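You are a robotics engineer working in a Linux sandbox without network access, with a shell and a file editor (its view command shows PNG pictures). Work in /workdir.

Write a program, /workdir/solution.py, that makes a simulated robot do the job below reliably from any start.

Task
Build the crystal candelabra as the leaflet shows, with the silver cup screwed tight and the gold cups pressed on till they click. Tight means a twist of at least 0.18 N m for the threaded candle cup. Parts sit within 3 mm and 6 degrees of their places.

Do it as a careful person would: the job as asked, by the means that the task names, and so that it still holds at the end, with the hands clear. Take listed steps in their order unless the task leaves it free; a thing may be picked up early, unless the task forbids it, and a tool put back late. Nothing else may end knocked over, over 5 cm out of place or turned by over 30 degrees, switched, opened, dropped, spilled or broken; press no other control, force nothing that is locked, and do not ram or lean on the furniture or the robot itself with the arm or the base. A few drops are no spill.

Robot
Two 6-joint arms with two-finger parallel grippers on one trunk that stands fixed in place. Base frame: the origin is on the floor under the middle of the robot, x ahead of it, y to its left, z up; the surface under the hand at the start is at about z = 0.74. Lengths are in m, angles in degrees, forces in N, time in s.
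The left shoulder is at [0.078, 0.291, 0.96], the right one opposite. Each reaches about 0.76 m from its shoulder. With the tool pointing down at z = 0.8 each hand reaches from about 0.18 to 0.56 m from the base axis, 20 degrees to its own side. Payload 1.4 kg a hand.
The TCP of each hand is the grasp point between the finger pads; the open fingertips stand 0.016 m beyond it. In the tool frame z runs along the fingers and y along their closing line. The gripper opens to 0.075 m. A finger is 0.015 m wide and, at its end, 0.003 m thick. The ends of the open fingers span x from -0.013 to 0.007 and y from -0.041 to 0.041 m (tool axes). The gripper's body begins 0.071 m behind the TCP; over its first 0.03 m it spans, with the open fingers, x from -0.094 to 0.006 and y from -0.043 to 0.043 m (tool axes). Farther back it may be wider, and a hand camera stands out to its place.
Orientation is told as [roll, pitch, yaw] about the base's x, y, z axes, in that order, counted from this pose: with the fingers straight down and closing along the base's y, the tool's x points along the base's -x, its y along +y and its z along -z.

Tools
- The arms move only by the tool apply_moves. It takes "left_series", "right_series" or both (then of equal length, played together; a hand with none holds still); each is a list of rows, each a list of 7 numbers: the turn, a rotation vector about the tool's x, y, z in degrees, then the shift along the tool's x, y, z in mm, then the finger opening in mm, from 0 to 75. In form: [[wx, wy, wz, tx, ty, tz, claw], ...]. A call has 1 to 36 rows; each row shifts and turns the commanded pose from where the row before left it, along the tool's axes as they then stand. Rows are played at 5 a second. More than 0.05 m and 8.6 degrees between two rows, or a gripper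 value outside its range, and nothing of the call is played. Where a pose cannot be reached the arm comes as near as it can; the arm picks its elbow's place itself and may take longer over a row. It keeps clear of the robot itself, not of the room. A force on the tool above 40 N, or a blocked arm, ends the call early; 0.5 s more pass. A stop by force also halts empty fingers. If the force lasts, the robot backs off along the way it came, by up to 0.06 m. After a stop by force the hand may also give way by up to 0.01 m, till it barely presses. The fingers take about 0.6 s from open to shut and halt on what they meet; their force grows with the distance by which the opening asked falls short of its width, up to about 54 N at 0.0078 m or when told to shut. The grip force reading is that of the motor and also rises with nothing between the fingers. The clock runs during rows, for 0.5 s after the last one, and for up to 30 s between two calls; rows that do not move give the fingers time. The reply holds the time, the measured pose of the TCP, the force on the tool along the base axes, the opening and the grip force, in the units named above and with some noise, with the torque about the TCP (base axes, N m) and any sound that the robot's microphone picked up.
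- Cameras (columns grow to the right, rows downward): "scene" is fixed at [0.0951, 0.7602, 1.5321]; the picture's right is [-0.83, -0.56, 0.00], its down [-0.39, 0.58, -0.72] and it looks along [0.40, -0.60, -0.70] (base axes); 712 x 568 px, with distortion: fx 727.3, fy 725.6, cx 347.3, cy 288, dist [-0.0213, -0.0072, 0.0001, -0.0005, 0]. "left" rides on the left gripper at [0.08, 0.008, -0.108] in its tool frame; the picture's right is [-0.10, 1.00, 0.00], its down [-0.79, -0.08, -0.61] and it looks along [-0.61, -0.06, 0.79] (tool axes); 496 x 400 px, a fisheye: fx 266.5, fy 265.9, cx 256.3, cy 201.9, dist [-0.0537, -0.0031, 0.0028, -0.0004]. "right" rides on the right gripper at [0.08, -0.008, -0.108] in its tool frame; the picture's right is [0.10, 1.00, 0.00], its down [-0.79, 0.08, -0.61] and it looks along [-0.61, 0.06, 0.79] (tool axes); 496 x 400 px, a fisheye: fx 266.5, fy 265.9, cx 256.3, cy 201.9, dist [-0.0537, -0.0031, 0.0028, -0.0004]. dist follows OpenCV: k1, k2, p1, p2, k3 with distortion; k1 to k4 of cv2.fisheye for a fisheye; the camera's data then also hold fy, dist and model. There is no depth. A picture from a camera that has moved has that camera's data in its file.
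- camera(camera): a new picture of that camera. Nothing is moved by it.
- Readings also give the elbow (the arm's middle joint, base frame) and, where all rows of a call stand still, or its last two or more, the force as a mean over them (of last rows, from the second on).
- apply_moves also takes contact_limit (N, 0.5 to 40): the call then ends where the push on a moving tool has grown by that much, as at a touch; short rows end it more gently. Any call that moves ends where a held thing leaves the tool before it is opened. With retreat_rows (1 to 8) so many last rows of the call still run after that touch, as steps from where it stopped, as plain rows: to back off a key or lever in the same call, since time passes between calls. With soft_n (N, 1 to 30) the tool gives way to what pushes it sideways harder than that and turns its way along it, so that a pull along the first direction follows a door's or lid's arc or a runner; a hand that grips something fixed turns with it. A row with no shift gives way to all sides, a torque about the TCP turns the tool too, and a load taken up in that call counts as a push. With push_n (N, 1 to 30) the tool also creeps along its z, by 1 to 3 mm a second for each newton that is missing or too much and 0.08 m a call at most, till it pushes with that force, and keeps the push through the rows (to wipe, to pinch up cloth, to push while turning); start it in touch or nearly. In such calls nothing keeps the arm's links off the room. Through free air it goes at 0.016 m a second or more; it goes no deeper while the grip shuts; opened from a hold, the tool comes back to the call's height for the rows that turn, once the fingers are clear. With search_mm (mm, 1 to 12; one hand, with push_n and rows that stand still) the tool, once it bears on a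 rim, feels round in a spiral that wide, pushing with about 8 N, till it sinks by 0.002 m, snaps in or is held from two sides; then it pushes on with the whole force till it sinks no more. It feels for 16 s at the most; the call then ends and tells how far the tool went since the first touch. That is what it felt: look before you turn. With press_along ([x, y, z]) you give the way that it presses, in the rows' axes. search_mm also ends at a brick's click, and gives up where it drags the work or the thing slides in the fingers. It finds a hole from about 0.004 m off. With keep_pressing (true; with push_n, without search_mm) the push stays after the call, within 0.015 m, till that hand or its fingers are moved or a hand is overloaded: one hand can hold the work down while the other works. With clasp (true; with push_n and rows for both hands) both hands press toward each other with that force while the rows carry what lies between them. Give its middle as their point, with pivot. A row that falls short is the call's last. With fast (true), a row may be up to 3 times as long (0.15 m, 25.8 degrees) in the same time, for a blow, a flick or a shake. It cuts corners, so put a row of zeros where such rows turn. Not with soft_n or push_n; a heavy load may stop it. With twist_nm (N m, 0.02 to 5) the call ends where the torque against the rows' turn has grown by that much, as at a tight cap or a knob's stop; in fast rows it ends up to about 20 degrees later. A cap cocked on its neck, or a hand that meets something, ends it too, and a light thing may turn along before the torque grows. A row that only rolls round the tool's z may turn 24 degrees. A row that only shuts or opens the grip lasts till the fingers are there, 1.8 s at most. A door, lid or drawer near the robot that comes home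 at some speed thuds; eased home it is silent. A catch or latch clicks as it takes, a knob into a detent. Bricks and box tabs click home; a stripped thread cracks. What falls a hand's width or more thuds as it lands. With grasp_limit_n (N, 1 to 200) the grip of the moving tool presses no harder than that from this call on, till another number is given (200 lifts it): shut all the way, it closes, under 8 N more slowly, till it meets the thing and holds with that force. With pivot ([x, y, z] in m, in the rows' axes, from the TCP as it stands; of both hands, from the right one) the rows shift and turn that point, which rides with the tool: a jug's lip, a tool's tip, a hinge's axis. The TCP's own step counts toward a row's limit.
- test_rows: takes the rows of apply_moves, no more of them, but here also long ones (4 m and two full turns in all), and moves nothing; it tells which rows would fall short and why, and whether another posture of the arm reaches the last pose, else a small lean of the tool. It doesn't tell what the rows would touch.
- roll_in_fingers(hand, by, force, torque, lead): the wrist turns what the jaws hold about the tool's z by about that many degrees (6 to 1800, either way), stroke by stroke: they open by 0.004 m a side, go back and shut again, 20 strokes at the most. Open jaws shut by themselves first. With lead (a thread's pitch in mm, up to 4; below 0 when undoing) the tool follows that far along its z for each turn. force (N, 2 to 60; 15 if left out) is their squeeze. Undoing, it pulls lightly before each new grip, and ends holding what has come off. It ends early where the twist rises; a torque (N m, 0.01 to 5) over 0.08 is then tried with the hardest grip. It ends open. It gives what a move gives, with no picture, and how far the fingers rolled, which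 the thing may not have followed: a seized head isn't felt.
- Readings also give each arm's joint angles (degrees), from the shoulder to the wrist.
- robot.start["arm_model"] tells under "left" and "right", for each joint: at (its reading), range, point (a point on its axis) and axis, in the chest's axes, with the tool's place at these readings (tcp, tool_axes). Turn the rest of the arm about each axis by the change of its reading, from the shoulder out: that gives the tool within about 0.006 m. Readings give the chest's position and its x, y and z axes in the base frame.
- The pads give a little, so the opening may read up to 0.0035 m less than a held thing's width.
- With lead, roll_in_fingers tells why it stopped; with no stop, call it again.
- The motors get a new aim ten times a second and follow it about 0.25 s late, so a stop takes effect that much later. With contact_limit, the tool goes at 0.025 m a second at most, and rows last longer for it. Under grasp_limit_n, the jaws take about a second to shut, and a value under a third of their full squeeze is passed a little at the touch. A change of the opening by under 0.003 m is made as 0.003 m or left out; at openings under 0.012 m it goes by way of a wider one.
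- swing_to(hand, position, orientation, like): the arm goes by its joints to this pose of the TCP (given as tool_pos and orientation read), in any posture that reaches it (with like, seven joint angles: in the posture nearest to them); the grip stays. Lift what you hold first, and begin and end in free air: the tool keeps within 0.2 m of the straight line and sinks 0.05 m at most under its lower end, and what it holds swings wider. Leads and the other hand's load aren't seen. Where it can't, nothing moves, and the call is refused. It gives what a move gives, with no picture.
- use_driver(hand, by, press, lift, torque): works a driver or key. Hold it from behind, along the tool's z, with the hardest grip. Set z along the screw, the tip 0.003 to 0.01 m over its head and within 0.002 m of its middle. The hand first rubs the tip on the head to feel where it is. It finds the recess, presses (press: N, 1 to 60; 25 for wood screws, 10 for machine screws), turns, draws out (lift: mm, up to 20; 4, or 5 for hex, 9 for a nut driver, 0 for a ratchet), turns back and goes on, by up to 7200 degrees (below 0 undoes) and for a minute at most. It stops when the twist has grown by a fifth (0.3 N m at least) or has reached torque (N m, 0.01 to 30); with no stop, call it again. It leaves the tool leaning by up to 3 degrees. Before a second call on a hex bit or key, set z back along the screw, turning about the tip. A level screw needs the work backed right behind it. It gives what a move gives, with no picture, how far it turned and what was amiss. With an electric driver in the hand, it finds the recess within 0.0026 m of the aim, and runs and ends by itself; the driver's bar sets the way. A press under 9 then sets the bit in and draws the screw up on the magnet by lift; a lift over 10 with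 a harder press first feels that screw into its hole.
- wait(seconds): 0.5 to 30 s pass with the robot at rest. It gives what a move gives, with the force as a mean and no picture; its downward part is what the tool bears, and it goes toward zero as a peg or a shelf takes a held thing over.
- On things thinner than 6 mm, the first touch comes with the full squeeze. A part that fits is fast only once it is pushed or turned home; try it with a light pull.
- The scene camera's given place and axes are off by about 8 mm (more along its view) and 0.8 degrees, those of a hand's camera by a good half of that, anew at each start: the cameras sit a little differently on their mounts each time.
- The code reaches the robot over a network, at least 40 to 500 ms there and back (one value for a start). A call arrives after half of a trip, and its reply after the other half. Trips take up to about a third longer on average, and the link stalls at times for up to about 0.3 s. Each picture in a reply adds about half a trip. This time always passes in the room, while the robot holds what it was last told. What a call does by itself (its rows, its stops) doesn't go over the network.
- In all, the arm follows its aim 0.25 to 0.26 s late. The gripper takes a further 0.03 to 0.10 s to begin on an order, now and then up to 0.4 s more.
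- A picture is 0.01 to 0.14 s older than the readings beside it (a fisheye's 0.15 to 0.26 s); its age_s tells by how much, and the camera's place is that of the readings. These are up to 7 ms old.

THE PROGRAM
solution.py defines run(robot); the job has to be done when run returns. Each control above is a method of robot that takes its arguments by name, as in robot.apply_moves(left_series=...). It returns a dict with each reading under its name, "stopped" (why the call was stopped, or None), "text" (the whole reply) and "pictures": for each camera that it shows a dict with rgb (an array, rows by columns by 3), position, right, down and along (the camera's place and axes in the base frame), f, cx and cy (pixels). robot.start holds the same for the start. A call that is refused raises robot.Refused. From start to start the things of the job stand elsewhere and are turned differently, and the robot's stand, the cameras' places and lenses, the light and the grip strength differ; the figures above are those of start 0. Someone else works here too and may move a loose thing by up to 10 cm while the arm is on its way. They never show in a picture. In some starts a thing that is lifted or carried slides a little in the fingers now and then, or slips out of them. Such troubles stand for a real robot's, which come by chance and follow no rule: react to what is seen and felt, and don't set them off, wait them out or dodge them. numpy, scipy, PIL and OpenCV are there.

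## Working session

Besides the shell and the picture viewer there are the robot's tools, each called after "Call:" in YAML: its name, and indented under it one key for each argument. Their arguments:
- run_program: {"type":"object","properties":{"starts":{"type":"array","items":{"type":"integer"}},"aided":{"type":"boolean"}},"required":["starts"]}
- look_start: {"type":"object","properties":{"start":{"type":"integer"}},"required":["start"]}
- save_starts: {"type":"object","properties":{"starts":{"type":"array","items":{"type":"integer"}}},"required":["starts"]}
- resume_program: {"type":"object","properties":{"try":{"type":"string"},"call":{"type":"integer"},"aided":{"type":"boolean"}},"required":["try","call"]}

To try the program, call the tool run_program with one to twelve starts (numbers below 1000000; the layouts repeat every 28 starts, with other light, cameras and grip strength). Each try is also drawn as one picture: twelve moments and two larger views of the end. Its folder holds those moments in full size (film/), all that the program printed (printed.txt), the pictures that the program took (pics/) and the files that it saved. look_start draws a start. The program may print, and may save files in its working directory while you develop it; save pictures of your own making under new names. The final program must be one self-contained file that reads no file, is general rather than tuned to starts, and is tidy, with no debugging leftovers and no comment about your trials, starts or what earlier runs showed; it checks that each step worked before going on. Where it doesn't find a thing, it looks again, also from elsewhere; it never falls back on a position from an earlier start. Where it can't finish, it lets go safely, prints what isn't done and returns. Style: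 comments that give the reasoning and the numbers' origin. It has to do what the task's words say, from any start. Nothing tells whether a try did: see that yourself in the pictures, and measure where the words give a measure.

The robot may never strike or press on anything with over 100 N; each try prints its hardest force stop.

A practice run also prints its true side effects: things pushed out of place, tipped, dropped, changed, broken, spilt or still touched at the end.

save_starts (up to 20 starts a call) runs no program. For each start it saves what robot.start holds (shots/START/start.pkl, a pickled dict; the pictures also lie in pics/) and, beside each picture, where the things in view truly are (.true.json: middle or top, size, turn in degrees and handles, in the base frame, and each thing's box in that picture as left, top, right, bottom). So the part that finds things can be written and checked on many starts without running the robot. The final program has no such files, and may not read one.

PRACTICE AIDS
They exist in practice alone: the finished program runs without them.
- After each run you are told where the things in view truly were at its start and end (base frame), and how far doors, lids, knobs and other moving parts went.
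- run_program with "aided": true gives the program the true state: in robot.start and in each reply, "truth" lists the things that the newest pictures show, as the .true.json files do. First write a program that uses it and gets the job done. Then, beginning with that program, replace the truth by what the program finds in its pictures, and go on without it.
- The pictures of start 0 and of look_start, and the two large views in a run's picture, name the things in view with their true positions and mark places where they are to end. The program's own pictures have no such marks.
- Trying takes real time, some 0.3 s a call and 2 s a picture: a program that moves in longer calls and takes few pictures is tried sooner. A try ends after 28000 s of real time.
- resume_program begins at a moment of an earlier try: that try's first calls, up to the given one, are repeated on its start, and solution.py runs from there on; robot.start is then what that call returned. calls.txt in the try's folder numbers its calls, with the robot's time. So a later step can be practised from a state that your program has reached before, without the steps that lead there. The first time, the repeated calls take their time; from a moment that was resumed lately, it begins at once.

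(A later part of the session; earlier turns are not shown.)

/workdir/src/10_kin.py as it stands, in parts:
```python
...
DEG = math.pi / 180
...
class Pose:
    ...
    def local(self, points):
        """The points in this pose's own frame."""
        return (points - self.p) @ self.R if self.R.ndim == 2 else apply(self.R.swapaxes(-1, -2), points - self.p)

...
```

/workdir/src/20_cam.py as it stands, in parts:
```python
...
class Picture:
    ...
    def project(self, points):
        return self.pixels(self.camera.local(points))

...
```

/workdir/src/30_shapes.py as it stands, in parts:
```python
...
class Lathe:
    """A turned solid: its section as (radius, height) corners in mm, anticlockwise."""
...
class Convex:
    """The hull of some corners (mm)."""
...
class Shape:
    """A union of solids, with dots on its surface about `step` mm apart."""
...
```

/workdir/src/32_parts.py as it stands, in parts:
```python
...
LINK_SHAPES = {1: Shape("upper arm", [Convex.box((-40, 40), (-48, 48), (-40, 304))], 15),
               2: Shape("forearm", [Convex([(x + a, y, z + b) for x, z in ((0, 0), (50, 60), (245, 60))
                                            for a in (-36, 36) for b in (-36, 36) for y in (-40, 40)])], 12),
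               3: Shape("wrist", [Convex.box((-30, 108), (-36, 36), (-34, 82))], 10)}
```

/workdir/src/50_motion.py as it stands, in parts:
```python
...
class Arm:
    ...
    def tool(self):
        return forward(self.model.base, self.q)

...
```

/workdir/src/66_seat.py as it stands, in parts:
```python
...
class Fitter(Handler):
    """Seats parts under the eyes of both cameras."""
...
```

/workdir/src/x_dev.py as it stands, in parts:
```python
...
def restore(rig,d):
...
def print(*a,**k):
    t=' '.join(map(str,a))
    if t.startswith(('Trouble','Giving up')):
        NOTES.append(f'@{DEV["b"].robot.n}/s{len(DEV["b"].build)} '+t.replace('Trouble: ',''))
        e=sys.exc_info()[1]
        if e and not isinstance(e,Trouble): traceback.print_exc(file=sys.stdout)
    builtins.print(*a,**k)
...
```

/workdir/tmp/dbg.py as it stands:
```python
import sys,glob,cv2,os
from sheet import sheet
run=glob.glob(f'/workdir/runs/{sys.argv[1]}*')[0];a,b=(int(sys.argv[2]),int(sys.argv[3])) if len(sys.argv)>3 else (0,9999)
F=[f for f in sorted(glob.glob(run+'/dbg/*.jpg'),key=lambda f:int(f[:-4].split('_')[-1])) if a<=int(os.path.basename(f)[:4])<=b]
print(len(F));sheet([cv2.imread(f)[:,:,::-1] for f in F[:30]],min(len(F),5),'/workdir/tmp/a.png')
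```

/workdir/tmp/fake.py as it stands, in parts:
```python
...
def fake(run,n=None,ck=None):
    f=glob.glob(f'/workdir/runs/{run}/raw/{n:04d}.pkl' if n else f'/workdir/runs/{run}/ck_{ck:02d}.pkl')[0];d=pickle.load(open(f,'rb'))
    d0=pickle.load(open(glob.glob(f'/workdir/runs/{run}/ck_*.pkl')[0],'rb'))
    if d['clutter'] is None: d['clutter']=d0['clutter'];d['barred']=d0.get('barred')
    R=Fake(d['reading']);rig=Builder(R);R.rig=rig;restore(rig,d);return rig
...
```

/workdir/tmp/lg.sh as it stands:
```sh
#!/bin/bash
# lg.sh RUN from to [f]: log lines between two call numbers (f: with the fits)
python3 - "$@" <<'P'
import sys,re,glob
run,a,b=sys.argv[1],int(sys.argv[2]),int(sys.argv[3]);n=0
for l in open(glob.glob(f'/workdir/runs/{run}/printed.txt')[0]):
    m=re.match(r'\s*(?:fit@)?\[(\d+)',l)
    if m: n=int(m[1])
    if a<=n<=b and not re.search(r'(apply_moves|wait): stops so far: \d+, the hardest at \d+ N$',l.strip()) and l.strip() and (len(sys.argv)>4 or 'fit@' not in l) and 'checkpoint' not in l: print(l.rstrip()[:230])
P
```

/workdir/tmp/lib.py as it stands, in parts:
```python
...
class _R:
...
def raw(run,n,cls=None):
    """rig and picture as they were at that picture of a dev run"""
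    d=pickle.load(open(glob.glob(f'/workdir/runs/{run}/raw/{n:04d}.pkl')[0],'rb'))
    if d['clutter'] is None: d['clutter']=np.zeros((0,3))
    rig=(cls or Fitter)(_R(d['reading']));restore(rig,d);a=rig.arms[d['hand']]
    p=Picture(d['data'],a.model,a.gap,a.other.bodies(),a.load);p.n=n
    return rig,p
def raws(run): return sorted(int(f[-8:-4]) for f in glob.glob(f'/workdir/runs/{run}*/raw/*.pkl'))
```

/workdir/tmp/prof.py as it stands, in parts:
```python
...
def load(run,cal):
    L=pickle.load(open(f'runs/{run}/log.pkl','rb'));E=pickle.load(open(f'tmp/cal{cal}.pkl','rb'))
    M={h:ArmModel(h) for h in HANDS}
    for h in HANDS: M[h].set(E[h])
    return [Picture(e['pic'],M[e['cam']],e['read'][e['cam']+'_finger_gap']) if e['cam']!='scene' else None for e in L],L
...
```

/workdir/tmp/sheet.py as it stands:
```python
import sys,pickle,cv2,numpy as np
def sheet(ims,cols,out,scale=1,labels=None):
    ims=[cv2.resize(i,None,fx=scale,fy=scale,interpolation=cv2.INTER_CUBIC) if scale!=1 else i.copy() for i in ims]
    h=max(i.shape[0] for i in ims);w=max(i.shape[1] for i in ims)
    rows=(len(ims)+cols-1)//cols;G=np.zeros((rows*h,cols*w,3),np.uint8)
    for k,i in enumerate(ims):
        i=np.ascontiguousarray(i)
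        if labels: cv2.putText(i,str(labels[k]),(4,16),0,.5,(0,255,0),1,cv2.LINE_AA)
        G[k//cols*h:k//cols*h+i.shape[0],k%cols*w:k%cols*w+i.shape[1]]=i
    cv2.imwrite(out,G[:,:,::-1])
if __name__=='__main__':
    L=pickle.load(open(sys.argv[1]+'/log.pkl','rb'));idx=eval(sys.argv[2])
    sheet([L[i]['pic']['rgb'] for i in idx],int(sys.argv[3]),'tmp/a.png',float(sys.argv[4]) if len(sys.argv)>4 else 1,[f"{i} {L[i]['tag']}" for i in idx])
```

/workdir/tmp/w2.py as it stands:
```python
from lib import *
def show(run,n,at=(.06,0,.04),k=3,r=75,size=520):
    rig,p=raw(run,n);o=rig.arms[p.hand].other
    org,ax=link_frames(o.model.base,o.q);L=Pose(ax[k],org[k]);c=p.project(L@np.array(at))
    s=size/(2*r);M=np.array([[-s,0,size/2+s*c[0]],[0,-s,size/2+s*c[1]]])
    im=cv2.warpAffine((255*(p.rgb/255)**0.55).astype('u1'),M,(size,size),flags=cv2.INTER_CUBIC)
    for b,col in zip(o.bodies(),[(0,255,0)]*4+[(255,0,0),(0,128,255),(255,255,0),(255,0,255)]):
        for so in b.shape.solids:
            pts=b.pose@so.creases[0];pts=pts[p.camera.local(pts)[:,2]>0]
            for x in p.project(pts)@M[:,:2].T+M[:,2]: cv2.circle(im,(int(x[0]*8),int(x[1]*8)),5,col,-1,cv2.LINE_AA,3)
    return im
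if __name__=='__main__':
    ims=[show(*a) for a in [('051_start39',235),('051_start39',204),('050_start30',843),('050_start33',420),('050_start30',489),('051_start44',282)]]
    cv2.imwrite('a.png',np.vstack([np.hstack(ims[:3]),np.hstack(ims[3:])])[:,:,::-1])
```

Call:
resume_program:
  try: "051_start41"
  call: 117

```text
start 41: the program ran to its end; ended at 237 s after 39 calls; force stops 0; side effects: none; picture: runs/052_start41/film.png
truly, at the start (base frame, m): candelabra foot middle [0.514, -0.022, 0.825], turned 54.0 degrees; large crystal ball middle [0.532, 0.133, 0.757], turned 83.0 degrees; spacer ring middle [0.21, 0.066, 0.747], turned 19.0 degrees; large crystal ball middle [0.345, 0.525, 0.757], turned 23.0 degrees; cross arm middle [0.297, 0.282, 0.761], turned -96.0 degrees; small crystal ball middle [0.666, 0.319, 0.755], turned 60.0 degrees; drip dish middle [0.282, -0.194, 0.746], turned 19.0 degrees; drip dish middle [0.292, -0.31, 0.746], turned 101.0 degrees; drip dish middle [0.295, -0.082, 0.746], turned 73.0 degrees; taper candle middle [0.558, -0.181, 0.798], turned -99.0 degrees; taper candle middle [0.548, -0.242, 0.798], turned -99.0 degrees; taper candle middle [0.538, -0.303, 0.798], turned -99.0 degrees; crystal drop middle [0.43, 0.469, 0.746], turned 67.0 degrees; crystal drop middle [0.478, 0.328, 0.746], turned -30.0 degrees; crystal drop middle [0.433, 0.226, 0.746], turned 44.0 degrees; crystal drop middle [0.348, 0.031, 0.746], turned 86.0 degrees
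truly, at the end (base frame, m): candelabra foot middle [0.514, -0.022, 0.825], turned 54.0 degrees; large crystal ball middle [0.532, 0.133, 0.757], turned 83.0 degrees; spacer ring middle [0.21, 0.066, 0.747], turned 19.0 degrees; large crystal ball middle [0.345, 0.525, 0.757], turned 23.0 degrees; cross arm middle [0.297, 0.282, 0.761], turned -96.0 degrees; small crystal ball middle [0.666, 0.319, 0.755], turned 60.0 degrees; drip dish middle [0.282, -0.194, 0.746], turned 19.0 degrees; drip dish middle [0.292, -0.31, 0.746], turned 101.0 degrees; drip dish middle [0.295, -0.082, 0.746], turned 73.0 degrees; taper candle middle [0.558, -0.181, 0.798], turned -99.0 degrees; taper candle middle [0.548, -0.242, 0.798], turned -99.0 degrees; taper candle middle [0.538, -0.303, 0.798], turned -99.0 degrees; crystal drop middle [0.43, 0.469, 0.746], turned 67.0 degrees; crystal drop middle [0.478, 0.328, 0.746], turned -30.0 degrees; crystal drop middle [0.433, 0.226, 0.746], turned 44.0 degrees; crystal drop middle [0.348, 0.031, 0.746], turned 86.0 degrees
PIC 122 3 (0.05, 0, 0.04) [ 0.06 -0.22  0.04]
PIC 126 3 (0.05, 0, 0.04) [ 0.05 -0.07  0.26]
PIC 129 2 (0.1, 0, 0.04) [ 0.09 -0.21  0.05]
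PIC 132 1 (0, 0, 0.2) [ 0.02 -0.21  0.21]
PIC 137 3 (0.05, 0, 0.04) [ 0.07 -0.22  0.03]
PIC 140 3 (0.05, 0, 0.04) [ 0.15 -0.11  0.27]
PIC 144 2 (0.1, 0, 0.04) [ 0.1  -0.21  0.03]
   [145] apply_moves: right hand out of reach, approached as far as the arm can: row 6 (row 6: the arm would meet the robot's body; short by 0.004 m and 2.0 degrees) | the right forearm leant on something, up to 28 N | stops so far: 1 | stopped in row 7 (right hand): the arm was blocked (forearm on the robot's body); the commanded pose is now the measured one
the right arm was stopped in row 7 (right hand): the arm was blocked (forearm on the robot's body); the commanded pose is now the measured one
   [146] apply_moves: stops so far: 1
   [147] apply_moves: stops so far: 1
   [148] apply_moves: stops so far: 1
   [149] apply_moves: stops so far: 1
   [150] wait: stops so far: 1
PIC 151 3 (0.05, 0, 0.04) [ 0.04 -0.21  0.07]
   [152] apply_moves: stops so far: 1
   [153] wait: stops so far: 1
PIC 154 3 (0.05, 0, 0.04) [ 0.15 -0.05  0.22]
   [155] apply_moves: right hand out of reach, approached as far as the arm can: row 10 (row 10: the arm would meet the robot's body; short by 0.009 m and 1.0 degrees) | stops so far: 1
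the right arm was held back by its reach
   [156] apply_moves: right hand out of reach, approached as far as the arm can: row 1 (row 1: the arm would meet the robot's body; short by 0.036 m and 6.0 degrees) | stops so far: 1
the right arm was held back by its reach
```

```bash
cd /workdir; export OMP_NUM_THREADS=1 OPENBLAS_NUM_THREADS=1; cd tmp; cat > w3.py <<'E'
from w2 import *
r='052_start41'
ims=[show(r,122,r=130),show(r,137,r=130),show(r,151,r=130),show(r,126,r=130),show(r,129,(.12,0,.04),2,r=220),show(r,132,(0,0,.2),1,r=220)]
cv2.imwrite('a.png',np.vstack([np.hstack(ims[:3]),np.hstack(ims[3:])])[:,:,::-1])
E
rm -f a.png; python3 w3.py
```

```text
(no output)
```

View /workdir/tmp/a.png

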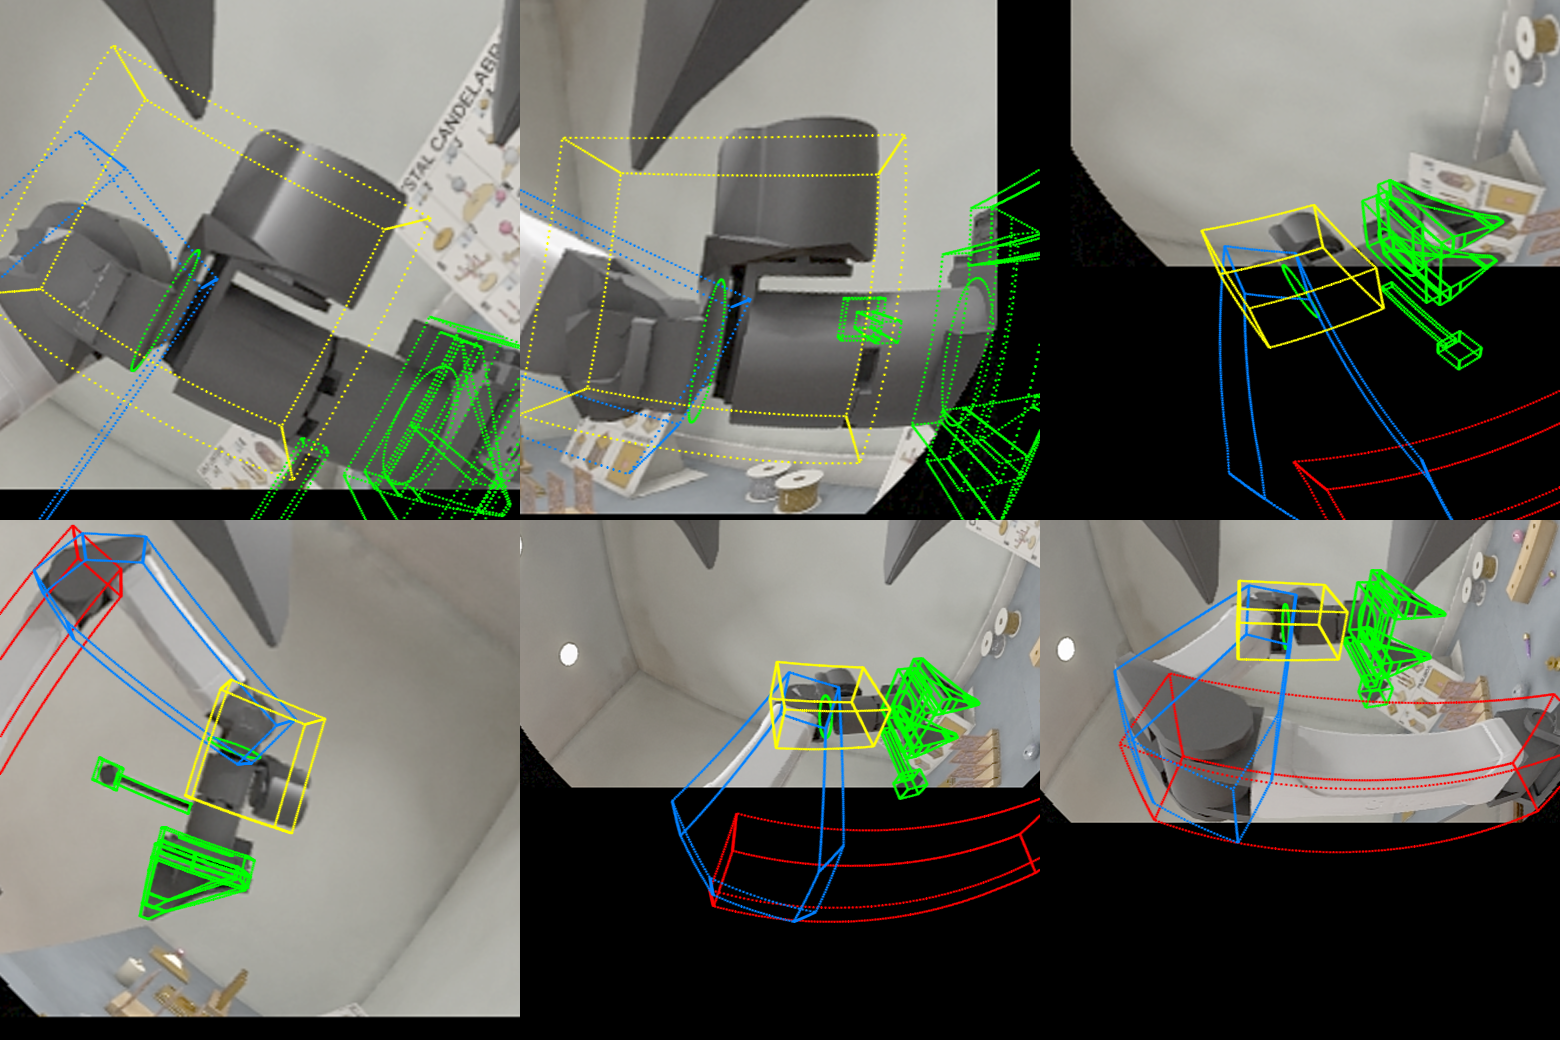

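```bash
cd /workdir; export OMP_NUM_THREADS=1 OPENBLAS_NUM_THREADS=1; grep -c "robot's body" runs/04[5-9]*/printed.txt runs/05*/printed.txt | grep -v ":0"; grep -h "robot's body" runs/04[5-9]*/printed.txt runs/05[01]*/printed.txt | cut -c1-220 | head; cd tmp; cat > w4.py <<'E'
from w2 import *
import w2
LINK_SHAPES[3]=Shape("wrist",[Lathe([(0,45),(29,45),(29,92),(0,92)],(74,0,0)),Convex([(x, y, z) for y in (-36, 36) for x, z in ((-34, -34), (-34, 36), (38, 98), (108, 98), (108, -34))])],10)
r='052_start41'
ims=[show(r,122,r=130),show(r,137,r=130),show(r,126,r=90)]
cv2.imwrite('a.png',np.hstack(ims)[:,:,::-1])
from fake import *
rig=fake(r,144);a=rig.arms['right'];print(a.q/DEG,a.tool.p)
rig=fake(r,151);a=rig.arms['right'];print(a.q/DEG,a.tool.p)
E
rm -f a.png; python3 w4.py; grep -E "^14[4-6] " ../runs/052_start41/calls.txt
```

```text
runs/052_start41/printed.txt:4
144 208.4 s camera
145 210.6 s apply_moves
146 215.4 s apply_movesTraceback (most recent call last):
  File "/workdir/tmp/w4.py", line 8, in <module>
    rig=fake(r,144);a=rig.arms['right'];print(a.q/DEG,a.tool.p)
  File "/workdir/tmp/fake.py", line 22, in fake
    d0=pickle.load(open(glob.glob(f'/workdir/runs/{run}/ck_*.pkl')[0],'rb'))
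                        ~~~~~~~~~~~~~~~~~~~~~~~~~~~~~~~~~~~~~~~~~~^^^
IndexError: list index out of range
```

View /workdir/tmp/a.png

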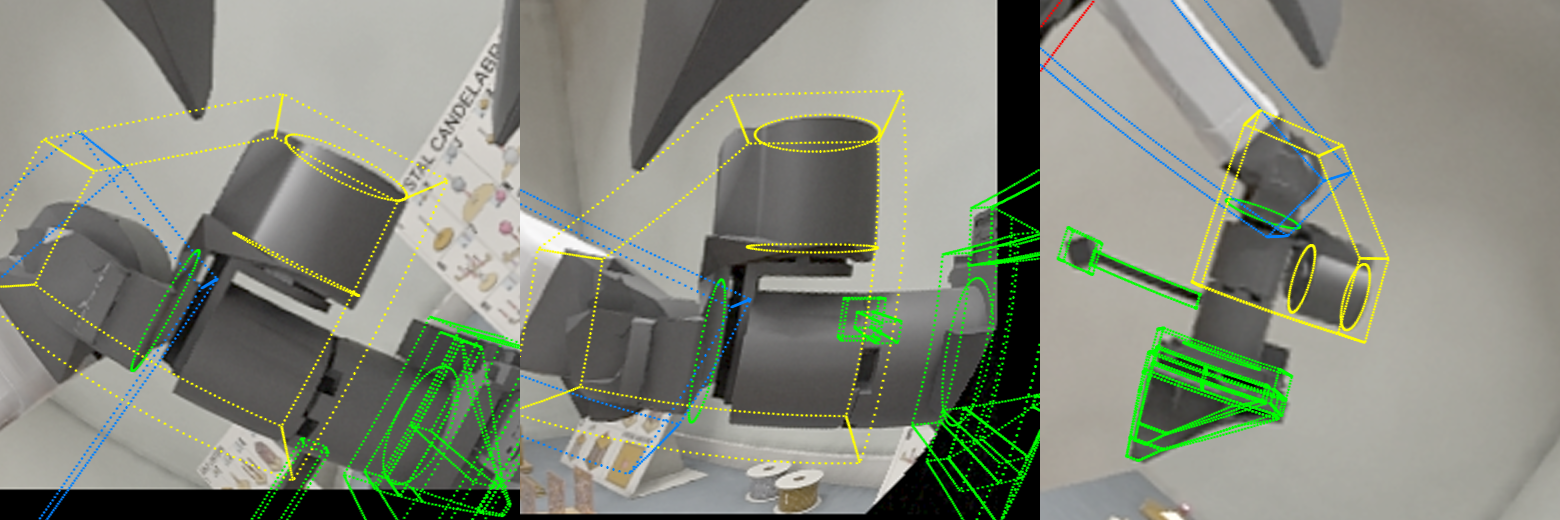

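```bash
cd /workdir; export OMP_NUM_THREADS=1 OPENBLAS_NUM_THREADS=1; cd tmp; cat > w5.py <<'E'
# pictures that show the place of the mast
from lib import *
from lib import _R
out=[]
for run in ['050_start30','050_start31','050_start33','051_start39','051_start42','051_start44','052_start41']:
    for n in raws(run):
        if n<80: continue
        d=pickle.load(open(f'/workdir/runs/{run}/raw/{n:04d}.pkl','rb'))
        d['clutter']=np.zeros((0,3));rig=Fitter(_R(d['reading']));restore(rig,d);a=rig.arms[d['hand']]
        cam=a.tool@a.model.mount;c=cam.local(np.array([0,0,0.95]))
        off=np.degrees(np.arctan2(np.hypot(c[0],c[1]),c[2]))
        if off<45 and c[1]/c[2]<0.6 and c[1]/c[2]>-0.1: out.append((run,n,round(off),np.round(cam.p,2)))
out.sort(key=lambda o:o[3][1]);print(len(out))
ims=[]
for run,n,off,c in [out[0],out[len(out)//5],out[-len(out)//5],out[-1]]:
    rig,p=raw(run,n);im=(255*(p.rgb/255)**0.6).astype('u1').copy();print(run,n,c)
    for z in np.arange(0.855,1.4,0.01):
        for x in p.project(np.array([[0,0,z]])): cv2.circle(im,(int(x[0]),int(x[1])),1,(0,255,0),-1)
    for xx in (-.1,-.05,.05,.1,.153):
        x=p.project(np.array([xx,0,.855]));cv2.circle(im,(int(x[0]),int(x[1])),2,(255,0,0),-1)
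    ims.append(im[::-1,::-1])
cv2.imwrite('a.png',np.vstack([np.hstack(ims[:2]),np.hstack(ims[2:])])[:,:,::-1])
E
rm -f a.png; python3 w5.py
```

```text
7
050_start31 513 [ 0.44 -0.05  0.94]
050_start31 517 [ 0.44 -0.05  0.94]
051_start44 789 [0.32 0.3  1.  ]
051_start44 799 [0.32 0.3  1.  ]
```

View /workdir/tmp/a.png

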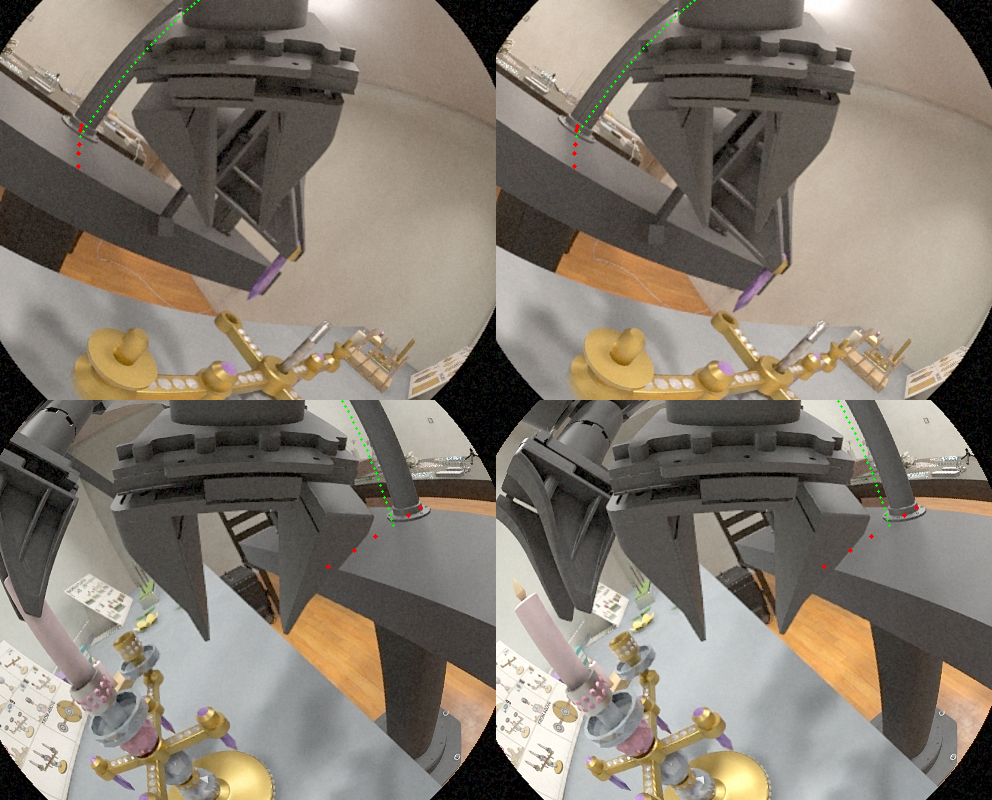

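```bash
cd /workdir; cat src/66_seat.py
```

```text
# ======================================================================================
# Bringing parts to their seats
# ======================================================================================

# How far the fingers should lean from a part's axis when they seat it, and within how much (degrees): enough
# for the camera to see the part's lower end and for the wrist to stay within its range, but no more.
PITCHES = {FOOT: (36, 12), DROP: (15, 60), GOLD_CUP: (20, 25), SILVER_CUP: (20, 25), CANDLE: (45, 25)}
PLAY = {DROP: 1.5, CANDLE: 0.8}  # how near to its seat's middle a part is brought before it enters (mm); else 0.6
HANDOVER = 1.5  # what it costs to pass a part to the other hand
THREAD, NOTCH = 1.25 * MM, 7.5 * DEG  # the rod's pitch, and the steps in which the silver cup is turned
SCREWED = UP * 158.5 * MM  # where it bears on the dish
# The twist (N m) that has to be read at two notches in a row: 0.18 is asked for, and the joints' friction
# adds 0.1 or so. At 0.5 the foot turns on the table, which spares the thread.
TIGHT = 0.29
FROM_ABOVE = square_grip(HOLDS[SILVER_CUP][0], 0, (-2, 2), 0.0)  # the grip in which it is turned
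OFF_CUP = FROM_ABOVE.width + 14 * MM  # the opening at which the fingers swing back round it


class Seat:
    """Where a part belongs on its host (mm, host's frame), and the height at which it first engages."""

    def __init__(self, shape, host, place, top):
        self.shape, self.host, self.place, self.play = shape, host, np.array(place) * MM, PLAY.get(shape, 0.6) * MM
        self.mouth = np.r_[self.place[:2], top * MM]
        self.depth = self.mouth[2] - self.place[2]

    def entered(self):
        """The part far enough in to be let go; the cross arm points across the table."""
        return Body(self.shape, Pose(about(2, 90 * DEG), self.host.pose @ self.mouth - UP * min(self.depth, 12 * MM)))


def ways_to_put(arm, body, obstacles):
    """How an arm can hold a part at this end pose, cheapest first."""
    pitch, spread = PITCHES.get(body.shape, (30, 25))
    grips = [grip for grip in grips_of(body.shape) if grip.seats]
    costs = {grip: grip.cost + 0.5 * ((grip.pitch - pitch) / spread) ** 2 for grip in grips}
    return reaches(arm, body, {grip: cost for grip, cost in costs.items() if cost < 4}, obstacles, 4.0, putting=True)


class Fitter(Handler):
    """Seats parts under the eyes of both cameras."""

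    def plan(self, parts, target):
        """The cheapest way to bring one of these parts to a target, or None.

        That is its cost, the reach for the part and, if the other hand is to take over, that one's ways to put it.
        """
        def best():
            return min([cost for cost, _, _ in plans], default=np.inf)

        obstacles, plans = self.obstacles(), []
        puts = {arm: ways_to_put(arm, target, self.obstacles(but=parts)) for arm in self.arms.values()}
        for arm in puts:
            for part in parts:
                costs = {put.grip: put.cost for put in puts[arm]}
                plans += [(reach.cost, reach, None) for reach in reaches(arm, part, costs, obstacles)]
        for arm in puts if target.shape is not FOOT else ():
            least = HANDOVER + min([put.cost for put in puts[arm.other]], default=np.inf)
            costs = {grip: grip.cost for grip in grips_of(target.shape) if least < best()}
            takes = [reach for part in parts for reach in reaches(arm, part, costs, obstacles, 2.0)]
            for reach in sorted(takes, key=lambda reach: reach.cost)[:16]:
                if reach.cost + least + 0.2 < best():
                    # The hands are given more room than they need, since a grip never comes out just as planned.
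                    found = meetings(arm, reach.grip.tool, reach.grip.width, puts[arm.other][:40], 3.8 * MM)
                    plans += [(reach.cost + cost + HANDOVER, reach, puts[arm.other]) for cost, _, _ in found[:1]]
        return cheapest(plans)

    def present(self, arm, seat):
        """Hold the part over its seat, with the other hand's camera on the spot; False if this arm cannot."""
        actual = arm.grip._replace(tool=arm.in_hand.inv())
        put = cheapest(reaches(arm, seat.entered(), {actual: 0.0}, self.obstacles(), putting=True))
        if put:
            self.attempt = arm, arm.joints(put.tool)
            self.travel(arm, arm.joints(put.tool.shifted(put.way)))
            self.watch(arm, seat)
        return bool(put)

    def watch(self, arm, seat):
        """Put the other hand where it sees the seat's mouth from the side, square to this hand's line of sight."""
        spot = seat.host.pose @ seat.mouth
        own = unit(((arm.tool @ arm.model.mount).p - spot) * [1, 1, 0])

        def merit(out):
            return -4 * (out @ own + 0.35) ** 2 - 6 * (out[:, 2] - 0.35) ** 2

        spots = spot + np.array([(x, y, 3) for x in (-9, 9) for y in (-9, 9)]) * MM
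        way_down = arm.joints(arm.tool.shifted(-UP * np.linspace(0, 20 * MM + min(seat.depth, 90 * MM), 4)[1:, None]))
        later = [body for q in way_down if np.isfinite(q).all() for body in arm.bodies(q)]
        self.face(arm.other, spot, merit, (0.14, 0.26), arm.bodies() + self.parts, spots, later)

    def see_build(self, pictures, again=False):
        """Follow the work as a whole, which no single stray edge can lead astray."""
        whole = self.family(next(part for part in self.parts if part.shape is FOOT))
        # Its heights are known better than a picture tells them, so each look begins from a level stack.
        for part in whole:
            place = part.host.pose @ part.place if part.host else np.r_[part.pose.p[:2], TABLE]
            part.pose = Pose(swing(part.pose.axis, UP) @ part.pose.R, place)
        others, before = self.others(*whole), [part.pose for part in whole]
        search(Guess(whole, freedom(np.array([2, 2, 1]) * MM)), pictures, others)
        # The cross arm is loose on the rod until the silver cup clamps it.
        swinging = [self.family(part) for part in whole if part.shape is CROSS_ARM]
        guesses = [Guess([part for part in whole if part not in sum(swinging, [])], freedom(1 * MM))]
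        for bodies in swinging:
            guesses.append(Guess(bodies, freedom(0.6 * MM, 0.7 * DEG, 2.5 * DEG), bodies[0].pose.p))
            search(guesses[1], pictures, self.others(*bodies))
        fit(guesses, pictures, others, reach=3, play=2)
        # What is where it should be scores 0.3 or more, and what is not there at all 0.12 at most.
        if swinging and guesses[1].score < 0.25 and not again:
            for part, pose in zip(whole, before):
                part.pose = pose
            self.find_swing(swinging[0][0], pictures)
            self.see_build(pictures, True)
        elif guesses[0].seen > 400 and max(guess.score for guess in guesses) < 0.12:
            self.miss(whole[0])
            raise Surprise("the work is no longer where it was")
        elif swinging and guesses[1].seen > 1000 and guesses[1].score < 0.12:
            raise Trouble("the cross arm does not show on the rod")

    def find_swing(self, cross, pictures):
        """See how far the cross arm has been turned about the rod."""
        others = self.others(*self.family(cross))
        guesses = [Guess([Body(CROSS_ARM, cross.pose @ spun(angle * DEG))], freedom(1.5 * MM, 0, 2 * DEG), cross.pose.p)
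                   for angle in range(-90, 90, 5)]
        best = max(guesses, key=lambda guess: search(guess, pictures, others, 300, 1.5))
        cross.pose = Pose(best.bodies[0].pose.R, cross.pose.p)

    def aim(self, arm, seat, host):
        """Look at the held part and its seat's mouth with both cameras; `host` is moved to where the mouth shows."""
        pictures, part = [self.picture(arm), self.picture(arm.other)], arm.held
        if host is None:
            self.see_build(pictures)
            self.see_held(arm, pictures)
            host = Body(seat.host.shape, seat.host.pose)
        held, mouth = self.held_guess(arm), Guess([host], freedom(0.7 * MM), host.pose @ seat.mouth, 35 * MM)
        others = self.others(part, seat.host)
        search(held, pictures, others + [host])
        search(mouth, pictures, others + [part], 150)
        fit([held, mouth], pictures, others, reach=3, play=2)
        arm.in_hand = arm.tool.inv() @ part.pose
        return host

    def hold_at(self, arm, place, up=UP):
        """Bring the held part upright, with its lowest point to a place."""
        pose = arm.held.pose
        goal = Pose(swing(pose.axis, up) @ pose.R, place) @ arm.in_hand.inv()
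        if arm.model.slack(arm.joints(goal)) < 1 * DEG:
            raise Trouble(f"the {arm.hand} arm cannot hold the {arm.held} upright")
        arm.glide(goal)
        if norm(arm.held.pose.p - place) > 8 * MM:
            raise Trouble(f"the {arm.hand} arm is held back")

    def line_up(self, arm, seat, aside):
        """Bring the held part just above its seat's mouth; returns the host as the cameras see it there."""
        part, up = arm.held, seat.host.pose.axis
        host = self.aim(arm, seat, None)
        if norm((host.pose @ seat.mouth - part.middle)[:2]) > 20 * MM:
            raise Surprise(f"the place for the {part} is not where it was")
        self.hold_at(arm, host.pose @ seat.mouth + up * 6 * MM + aside, up)
        mouth = self.aim(arm, seat, host).pose @ seat.mouth + aside
        # Always coming down, so that friction holds the joints back the same way as in the entry.
        for rise in (4, 3, 2.5, 2):
            if norm((part.pose.p - mouth)[:2]) < seat.play:
                break
            self.hold_at(arm, mouth + up * rise * MM, up)
        return host

    def lower(self, arm, depth, step):
        """Move the held part straight down; returns how far it fell short."""
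        before = arm.held.pose.p
        arm.glide(arm.tool.shifted(-UP * depth), step)
        return depth - (before - arm.held.pose.p)[2]

    def enter(self, arm, seat):
        """Start the held part on its seat. A blocked part shows as lag, since the soft wrist gives first."""
        part, deep = arm.held, min(8 * MM, seat.depth - 1.5 * MM)
        # If it does not go in where the cameras show the seat, it is tried a little to each side: farther
        # along this hand's line of sight than across it, since only the other camera tells that.
        along = unit(((arm.tool @ arm.model.mount).p - part.middle) * [1, 1, 0]) * MM
        across = np.cross(along, UP)
        for aside in (0 * along, 0 * along, 2.5 * along, -2.5 * along, 1.2 * across, -1.2 * across):
            host = self.line_up(arm, seat, aside)
            mouth = host.pose @ seat.mouth
            # Asking for the same depth again adds a newton or two of push, which helps it down a chamfer.
            for depth in (3 * MM, deep, deep, deep):
                self.lower(arm, part.pose.p[2] - mouth[2] + depth, 2.5 * MM)
                gone = mouth[2] - part.pose.p[2]
                if gone < 0.5 * MM or norm((part.pose.p - mouth)[:2]) > 3 * MM + seat.play:
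                    break
                if depth == deep and gone > deep - 2.5 * MM:
                    return host
            arm.relax()
            self.hold_at(arm, mouth + UP * 14 * MM)
        raise Trouble(f"the {part} does not go onto its place")

    def sink(self, arm, seat, host):
        """Take the part down as far as the hand has room to; it slides the rest."""
        depths = np.linspace(0, arm.held.pose.p[2] - (host.pose @ seat.place)[2], 40)
        q = arm.joints(arm.tool.shifted(-UP * depths[:, None]))
        ok = arm.model.slack(q) > 1 * DEG
        ok[ok] = arm.clearance(q[ok], self.obstacles(arm), arm.gap + SPARE / 2) > 2.5 * MM
        left = depths[max(0, np.argmin(np.r_[ok, False]) - 1)] - 1 * MM
        while left > 1 * MM:
            depth = min(left, 40 * MM)
            left -= depth
            if self.lower(arm, depth, 6 * MM) > 4 * MM:  # more than friction leaves of a move: it rests on something
                break

    def locate(self, part, seat, pictures):
        """Fit a part near its seat; returns the score, and the offset from the seat as the same pictures show that."""
        part.host, part.built = None, False
        self.see_build(pictures)
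        part.pose = Pose(swing(part.pose.axis, seat.host.pose.axis) @ part.pose.R, seat.host.pose @ seat.place)
        guess = Guess([part], freedom(np.array([1, 1, 2.5]) * MM, 2 * DEG, 3 * DEG * (part.shape is CROSS_ARM)))
        search(guess, pictures, self.others(part))
        host = Body(seat.host.shape, seat.host.pose)
        around = Guess([host], freedom(0.7 * MM), host.pose @ seat.place, 45 * MM)
        fit([guess, around], pictures, self.others(part, seat.host), play=2)
        return guess.score * min(guess.seen / 100, 1), part.pose.p - host.pose @ seat.place

    def sits(self, part, seat, pictures):
        """Whether the part shows in its seat, in these pictures or from two new sides; it is then taken as built.

        The cameras tell its place to 2 mm or so, and a part that has got that near slides home by its own weight.
        """
        for again in (False, True):
            score, off = self.locate(part, seat, self.view_build(part.middle) if again else pictures)
            if score > 0.15 and norm(off) < 4 * MM:
                part.built, part.host, part.place = True, seat.host, seat.place
                return True
        return False

    def view_build(self, spot):
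        """A picture of a spot on the work by each hand, from its own side."""
        for arm in self.arms.values():
            wish = unit(np.array([-0.3, SIDE[arm.hand], 0.7]))
            self.face(arm, spot, lambda out: 6 * out @ wish, (0.16, 0.3))
        return [self.picture(arm) for arm in self.arms.values()]

    def press(self, arm):
        """Push a gold cup straight down its peg until it clicks.

        That takes some 10 N; at about 21 N the foot would tip over its rim.
        """
        arm.set_claw(0, grasp_limit_n=45)  # so that the pads do not slide under that push
        tool, lag = arm.tool, arm.lag * [1, 1, 1, 1, 1, 0]
        for push in (4, 7, 10, 12, 14, 16, 18, 19.5):
            if "snap" not in self.heard:
                tool = tool.shifted(UP * (arm.tool.p - tool.p)[2])
                arm.load = np.r_[UP * push, arm.in_hand.p]
                arm.play([arm.command(arm.joints(tool), arm.load).plus(lag)] * 3)
        arm.glide(arm.tool, load=NO_LOAD)
        arm.held.fast = "snap" in self.heard

    def press_again(self, cup):
        """Take a new grip on a gold cup that sits on its peg, and press it."""
        self.see_build(self.view_build(cup.middle))
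        puts = [put for arm in self.arms.values() for put in ways_to_put(arm, cup, self.obstacles(but=[cup]))]
        if not (put := cheapest(puts)):
            raise Trouble("no hand has room to press the gold cup")
        arm, self.heard = put.arm, ""
        arm.claw = put.opening
        self.travel(arm, arm.joints(put.tool.shifted(put.way)))
        arm.glide(put.tool, 6 * MM)
        arm.settle(put.tool, 1.2 * MM)
        if self.close_on(arm, cup, put.grip):
            self.press(arm)
        self.let_go(arm)
        self.back_off(arm)
        if not cup.fast:
            raise Trouble("the gold cup does not click")

    def screw(self, cup):
        """Run the silver cup down its thread stroke by stroke, then tighten it."""
        obstacles = self.obstacles(but=[cup])
        ranges = [(arm, stroke_range(arm, cup, obstacles)) for arm in self.arms.values()]
        arm, tools = max(ranges, key=lambda choice: len(choice[1].p))
        if (count := len(tools.p)) < 5:
            raise Trouble("no hand has room to turn the silver cup")
        above = arm.joints(tools[:, None].shifted(UP * np.array([[32], [16]]) * MM))
        at = entry = int(np.argmin(strain(arm, above).sum(1) + 0.01 * np.arange(count)))  # where it can come and go
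        self.park(arm.other)
        arm.claw = OFF_CUP
        self.travel(arm, above[at, 0])
        self.see_build([self.picture(arm)])
        tools = tools.shifted(cup.pose.p - (tools[0] @ FROM_ABOVE.tool.inv()).p)
        arm.glide(tools[at], 6 * MM)
        arm.settle(tools[at], 1.2 * MM)

        def turn_to(index, gripping=False, **options):
            """Turn the hand about the cup, and follow its thread down if gripping it; returns why that was stopped."""
            nonlocal at, tools
            steps = np.linspace(at, index, abs(index - at) + 1).astype(int)
            sinking = np.minimum((steps - at) * gripping * THREAD * NOTCH / (2 * math.pi), cup.place[2] - SCREWED[2])
            line = arm.command(arm.joints(tools[steps].shifted(-UP * sinking[:, None])), NO_LOAD)
            stopped = arm.play([line[k] for k in [*range(len(steps)), -1, -1]], **options)
            at = int(np.argmin(norm(tools.R[:, :, 0] - arm.tool.R[:, 0]))) if stopped else index
            sunk = UP * sinking[np.argmin(np.abs(steps - at))]
            tools, cup.place, cup.pose = tools.shifted(-sunk), cup.place - sunk, cup.pose.shifted(-sunk)
            return stopped

        def regrip(index, force):
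            arm.relax()
            arm.set_claw(OFF_CUP)
            turn_to(index)
            arm.set_claw(0, grasp_limit_n=force)
            if abs(arm.gap - FROM_ABOVE.width) > 5 * MM:
                raise Trouble(f"the fingers shut to {arm.gap / MM:.1f} mm on the silver cup")

        # It takes about 3.3 turns. Where the twist rises, it is tried notch by notch with the hardest grip.
        for _ in range(math.ceil(7 * 2 * math.pi / NOTCH / (count - 1))):
            regrip(0, 30)
            if turn_to(count - 1, True, twist_nm=0.12):
                regrip(max(0, count // 2 - 8), 200)
                twists = [0]
                while at < count - 1 and not turn_to(at + 1, True):
                    twists.append(arm.reading("ft_torque")[2])
                    if min(twists[-2:]) > TIGHT:
                        arm.relax()
                        arm.set_claw(OFF_CUP)
                        turn_to(entry)
                        return self.back_off(arm)
        raise Trouble("the silver cup does not get tight")

    def tighten(self, cup):
        """Screw the silver cup on, and see that it has come down onto the dish."""
        self.screw(cup)
        seat = Seat(SILVER_CUP, cup.host, SCREWED / MM, ROD_TOP)
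        _, off = self.locate(cup, seat, self.view_build(cup.middle))
        cup.host, cup.built, cup.place = seat.host, True, seat.place
        if off[2] > 2.5 * MM:  # two turns short, which is more than the cameras can be wrong by
            cup.place = seat.place + UP * min(off[2], 4 * MM)
            raise Trouble("the silver cup is tight before it is down")
        cup.fast = True


def stroke_range(arm, cup, obstacles):
    """The longest run of tool poses round the cup, clockwise from above, that an arm can pass through."""
    tools = Pose(about(2, np.arange(32, -32, -1) * NOTCH), cup.pose.p) @ FROM_ABOVE.tool
    q = arm.joints(tools)
    ok = (arm.model.slack(q) > 4 * DEG) & (arm.model.slack(arm.joints(tools.shifted(UP * 3 * MM))) > 3 * DEG)
    ok[ok] = arm.clearance(q[ok], obstacles, OFF_CUP) > 4 * MM
    runs, _ = ndimage.label(ok)
    return tools[np.nonzero(runs == 1 + np.argmax(np.bincount(runs, minlength=2)[1:]))[0]]
```

```bash
cd /workdir; export OMP_NUM_THREADS=1 OPENBLAS_NUM_THREADS=1; tmp/lg.sh 051_start38 505 546 f | cut -c1-200; cd tmp; rm -f a.png; python3 dbg.py 051_start38 523 545
```

```text
   fit@[507, 508] foot s=0.31 n=812 d=[-0.21 -0.49  0.65] r=[0. 0. 0.]; cross arm s=0.42 n=3003 d=[-0.68  0.31 -0.02] r=[ 0.08 -0.39  0.02]
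   fit@[507, 508] drip dish s=0.41 n=898 d=[-0.49 -0.79 -0.05] r=[ 0.83 -0.35  0.  ]; foot s=0.32 n=99 d=[ 0.1  -0.05  0.21] r=[0. 0. 0.]
[508] locate drip dish 0.41 [-0.56 -0.66 -0.26] 0.9
##### 11 drip dish
[508] TAKE drip dish at [ 0.38 -0.22] right cost 0.8 pitch 24 z8 spot [ 3.  11.5] lean 24 lift 0.0
   fit@[511] candle block s=0.60 n=705 d=[ 1.39 -3.09  0.  ] r=[ 0.    0.   -0.43]
   fit@[511] drip dish s=0.58 n=520 d=[ 0.51 -0.98  0.  ] r=[0. 0. 0.]
   fit@[514] candle block s=0.69 n=497 d=[0.73 0.08 0.  ] r=[ 0.    0.   -0.16]
   fit@[514] drip dish s=0.51 n=624 d=[0.18 0.05 0.  ] r=[0. 0. 0.]
[517] closed True 53.1 lag [ 0.48  1.23 -0.39]
   fit@[520] drip dish s=0.42 n=609 d=[-0.17 -0.03  0.02] r=[-0.02  0.09 -0.  ]
[523] line_up right [-0. -0.  0.]
   fit@[525, 526] foot s=0.22 n=957 d=[ 0.38 -1.03 -0.36] r=[0. 0. 0.]; cross arm s=0.22 n=2137 d=[-0.09  0.31 -0.11] r=[ 0.25  0.07 -0.04]
   fit@[525, 526] foot s=0.22 n=959 d=[ 0.57 -0.89 -0.44] r=[0. 0. 0.]; cross arm s=0.22 n=2142 d=[ 0.05  0.28 -0.15] r=[0.28 0.09 0.21]
   fit@[525, 526, 526] drip dish s=0.28 n=1409 d=[ 0.02 -0.47  0.  ] r=[ 0.09  0.43 -0.04]
   fit@[525, 526, 526] drip dish s=0.27 n=1407 d=[ 0.08 -0.4   0.1 ] r=[ 0.19 -0.7  -0.01]
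   fit@[525, 526, 526] drip dish s=0.28 n=1408 d=[-0.18  0.01 -0.31] r=[ 0.9  -2.07  0.07]
   fit@[525, 526, 526] drip dish s=0.26 n=1423 d=[-0.12 -0.34 -0.11] r=[-0.04  1.13  0.  ]
   fit@[525, 526, 526] drip dish s=0.27 n=1420 d=[-0.15 -0.43  0.37] r=[-0.35  0.42 -0.02]
   fit@[525, 526] drip dish s=0.25 n=993 d=[-0.22  0.66  0.31] r=[1.89 1.38 0.03]; cross arm s=0.19 n=499 d=[ 0.15 -0.64 -0.01] r=[0. 0. 0.]
   fit@[529, 530] drip dish s=0.26 n=1021 d=[ 0.73  1.1  -0.96] r=[1.2  0.14 0.01]; cross arm s=0.20 n=392 d=[-0.52  0.09  0.18] r=[0. 0. 0.]
[532] lined [-0.2  -0.24  3.77] tilt 0.4
[533] lower 6.8 short 1.5 lag [0.18 0.58 0.6 ] z 150.2
[534] lower 6.5 short 1.6 lag [-0.31  0.77 -0.97] z 145.3
[535] lower 6.6 short 0.5 lag [-0.51 -0.45 -1.44] z 139.2
   [536] apply_moves: heard: thud
   [537] apply_moves: heard: thud, thud
   fit@[539, 540] foot s=0.27 n=1197 d=[ 0.01 -0.7   0.01] r=[0. 0. 0.]; cross arm s=0.25 n=1711 d=[-0.23  0.19  0.11] r=[ 0.07 -0.17  0.22]
   fit@[539, 540] drip dish s=0.08 n=1101 d=[ 0.05 -0.41 -0.57] r=[-0.12 -1.12  0.  ]; cross arm s=0.34 n=400 d=[-0.02  0.18  0.25] r=[0. 0. 0.]
[540] locate drip dish 0.08 [ 0.19 -0.61 -0.82] 1.3
   fit@[544, 545] foot s=0.27 n=1725 d=[-0.21 -0.95  0.3 ] r=[0. 0. 0.]; cross arm s=0.40 n=1502 d=[-0.57  0.45 -0.04] r=[-0.12 -0.04 -0.16]
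   fit@[544, 545] drip dish s=0.06 n=1053 d=[ 0.02 -1.19  3.86] r=[ 0.74 -0.59  0.  ]; cross arm s=0.45 n=376 d=[ 0.01  1.07 -0.24] r=[0. 0. 0.]
[545] locate drip dish 0.06 [ 0.08 -2.19  4.1 ] 0.9
[545] NOTSEATED drip dish
Trouble: the drip dish does not show in its place.
[545] RECOVER 1
31
```

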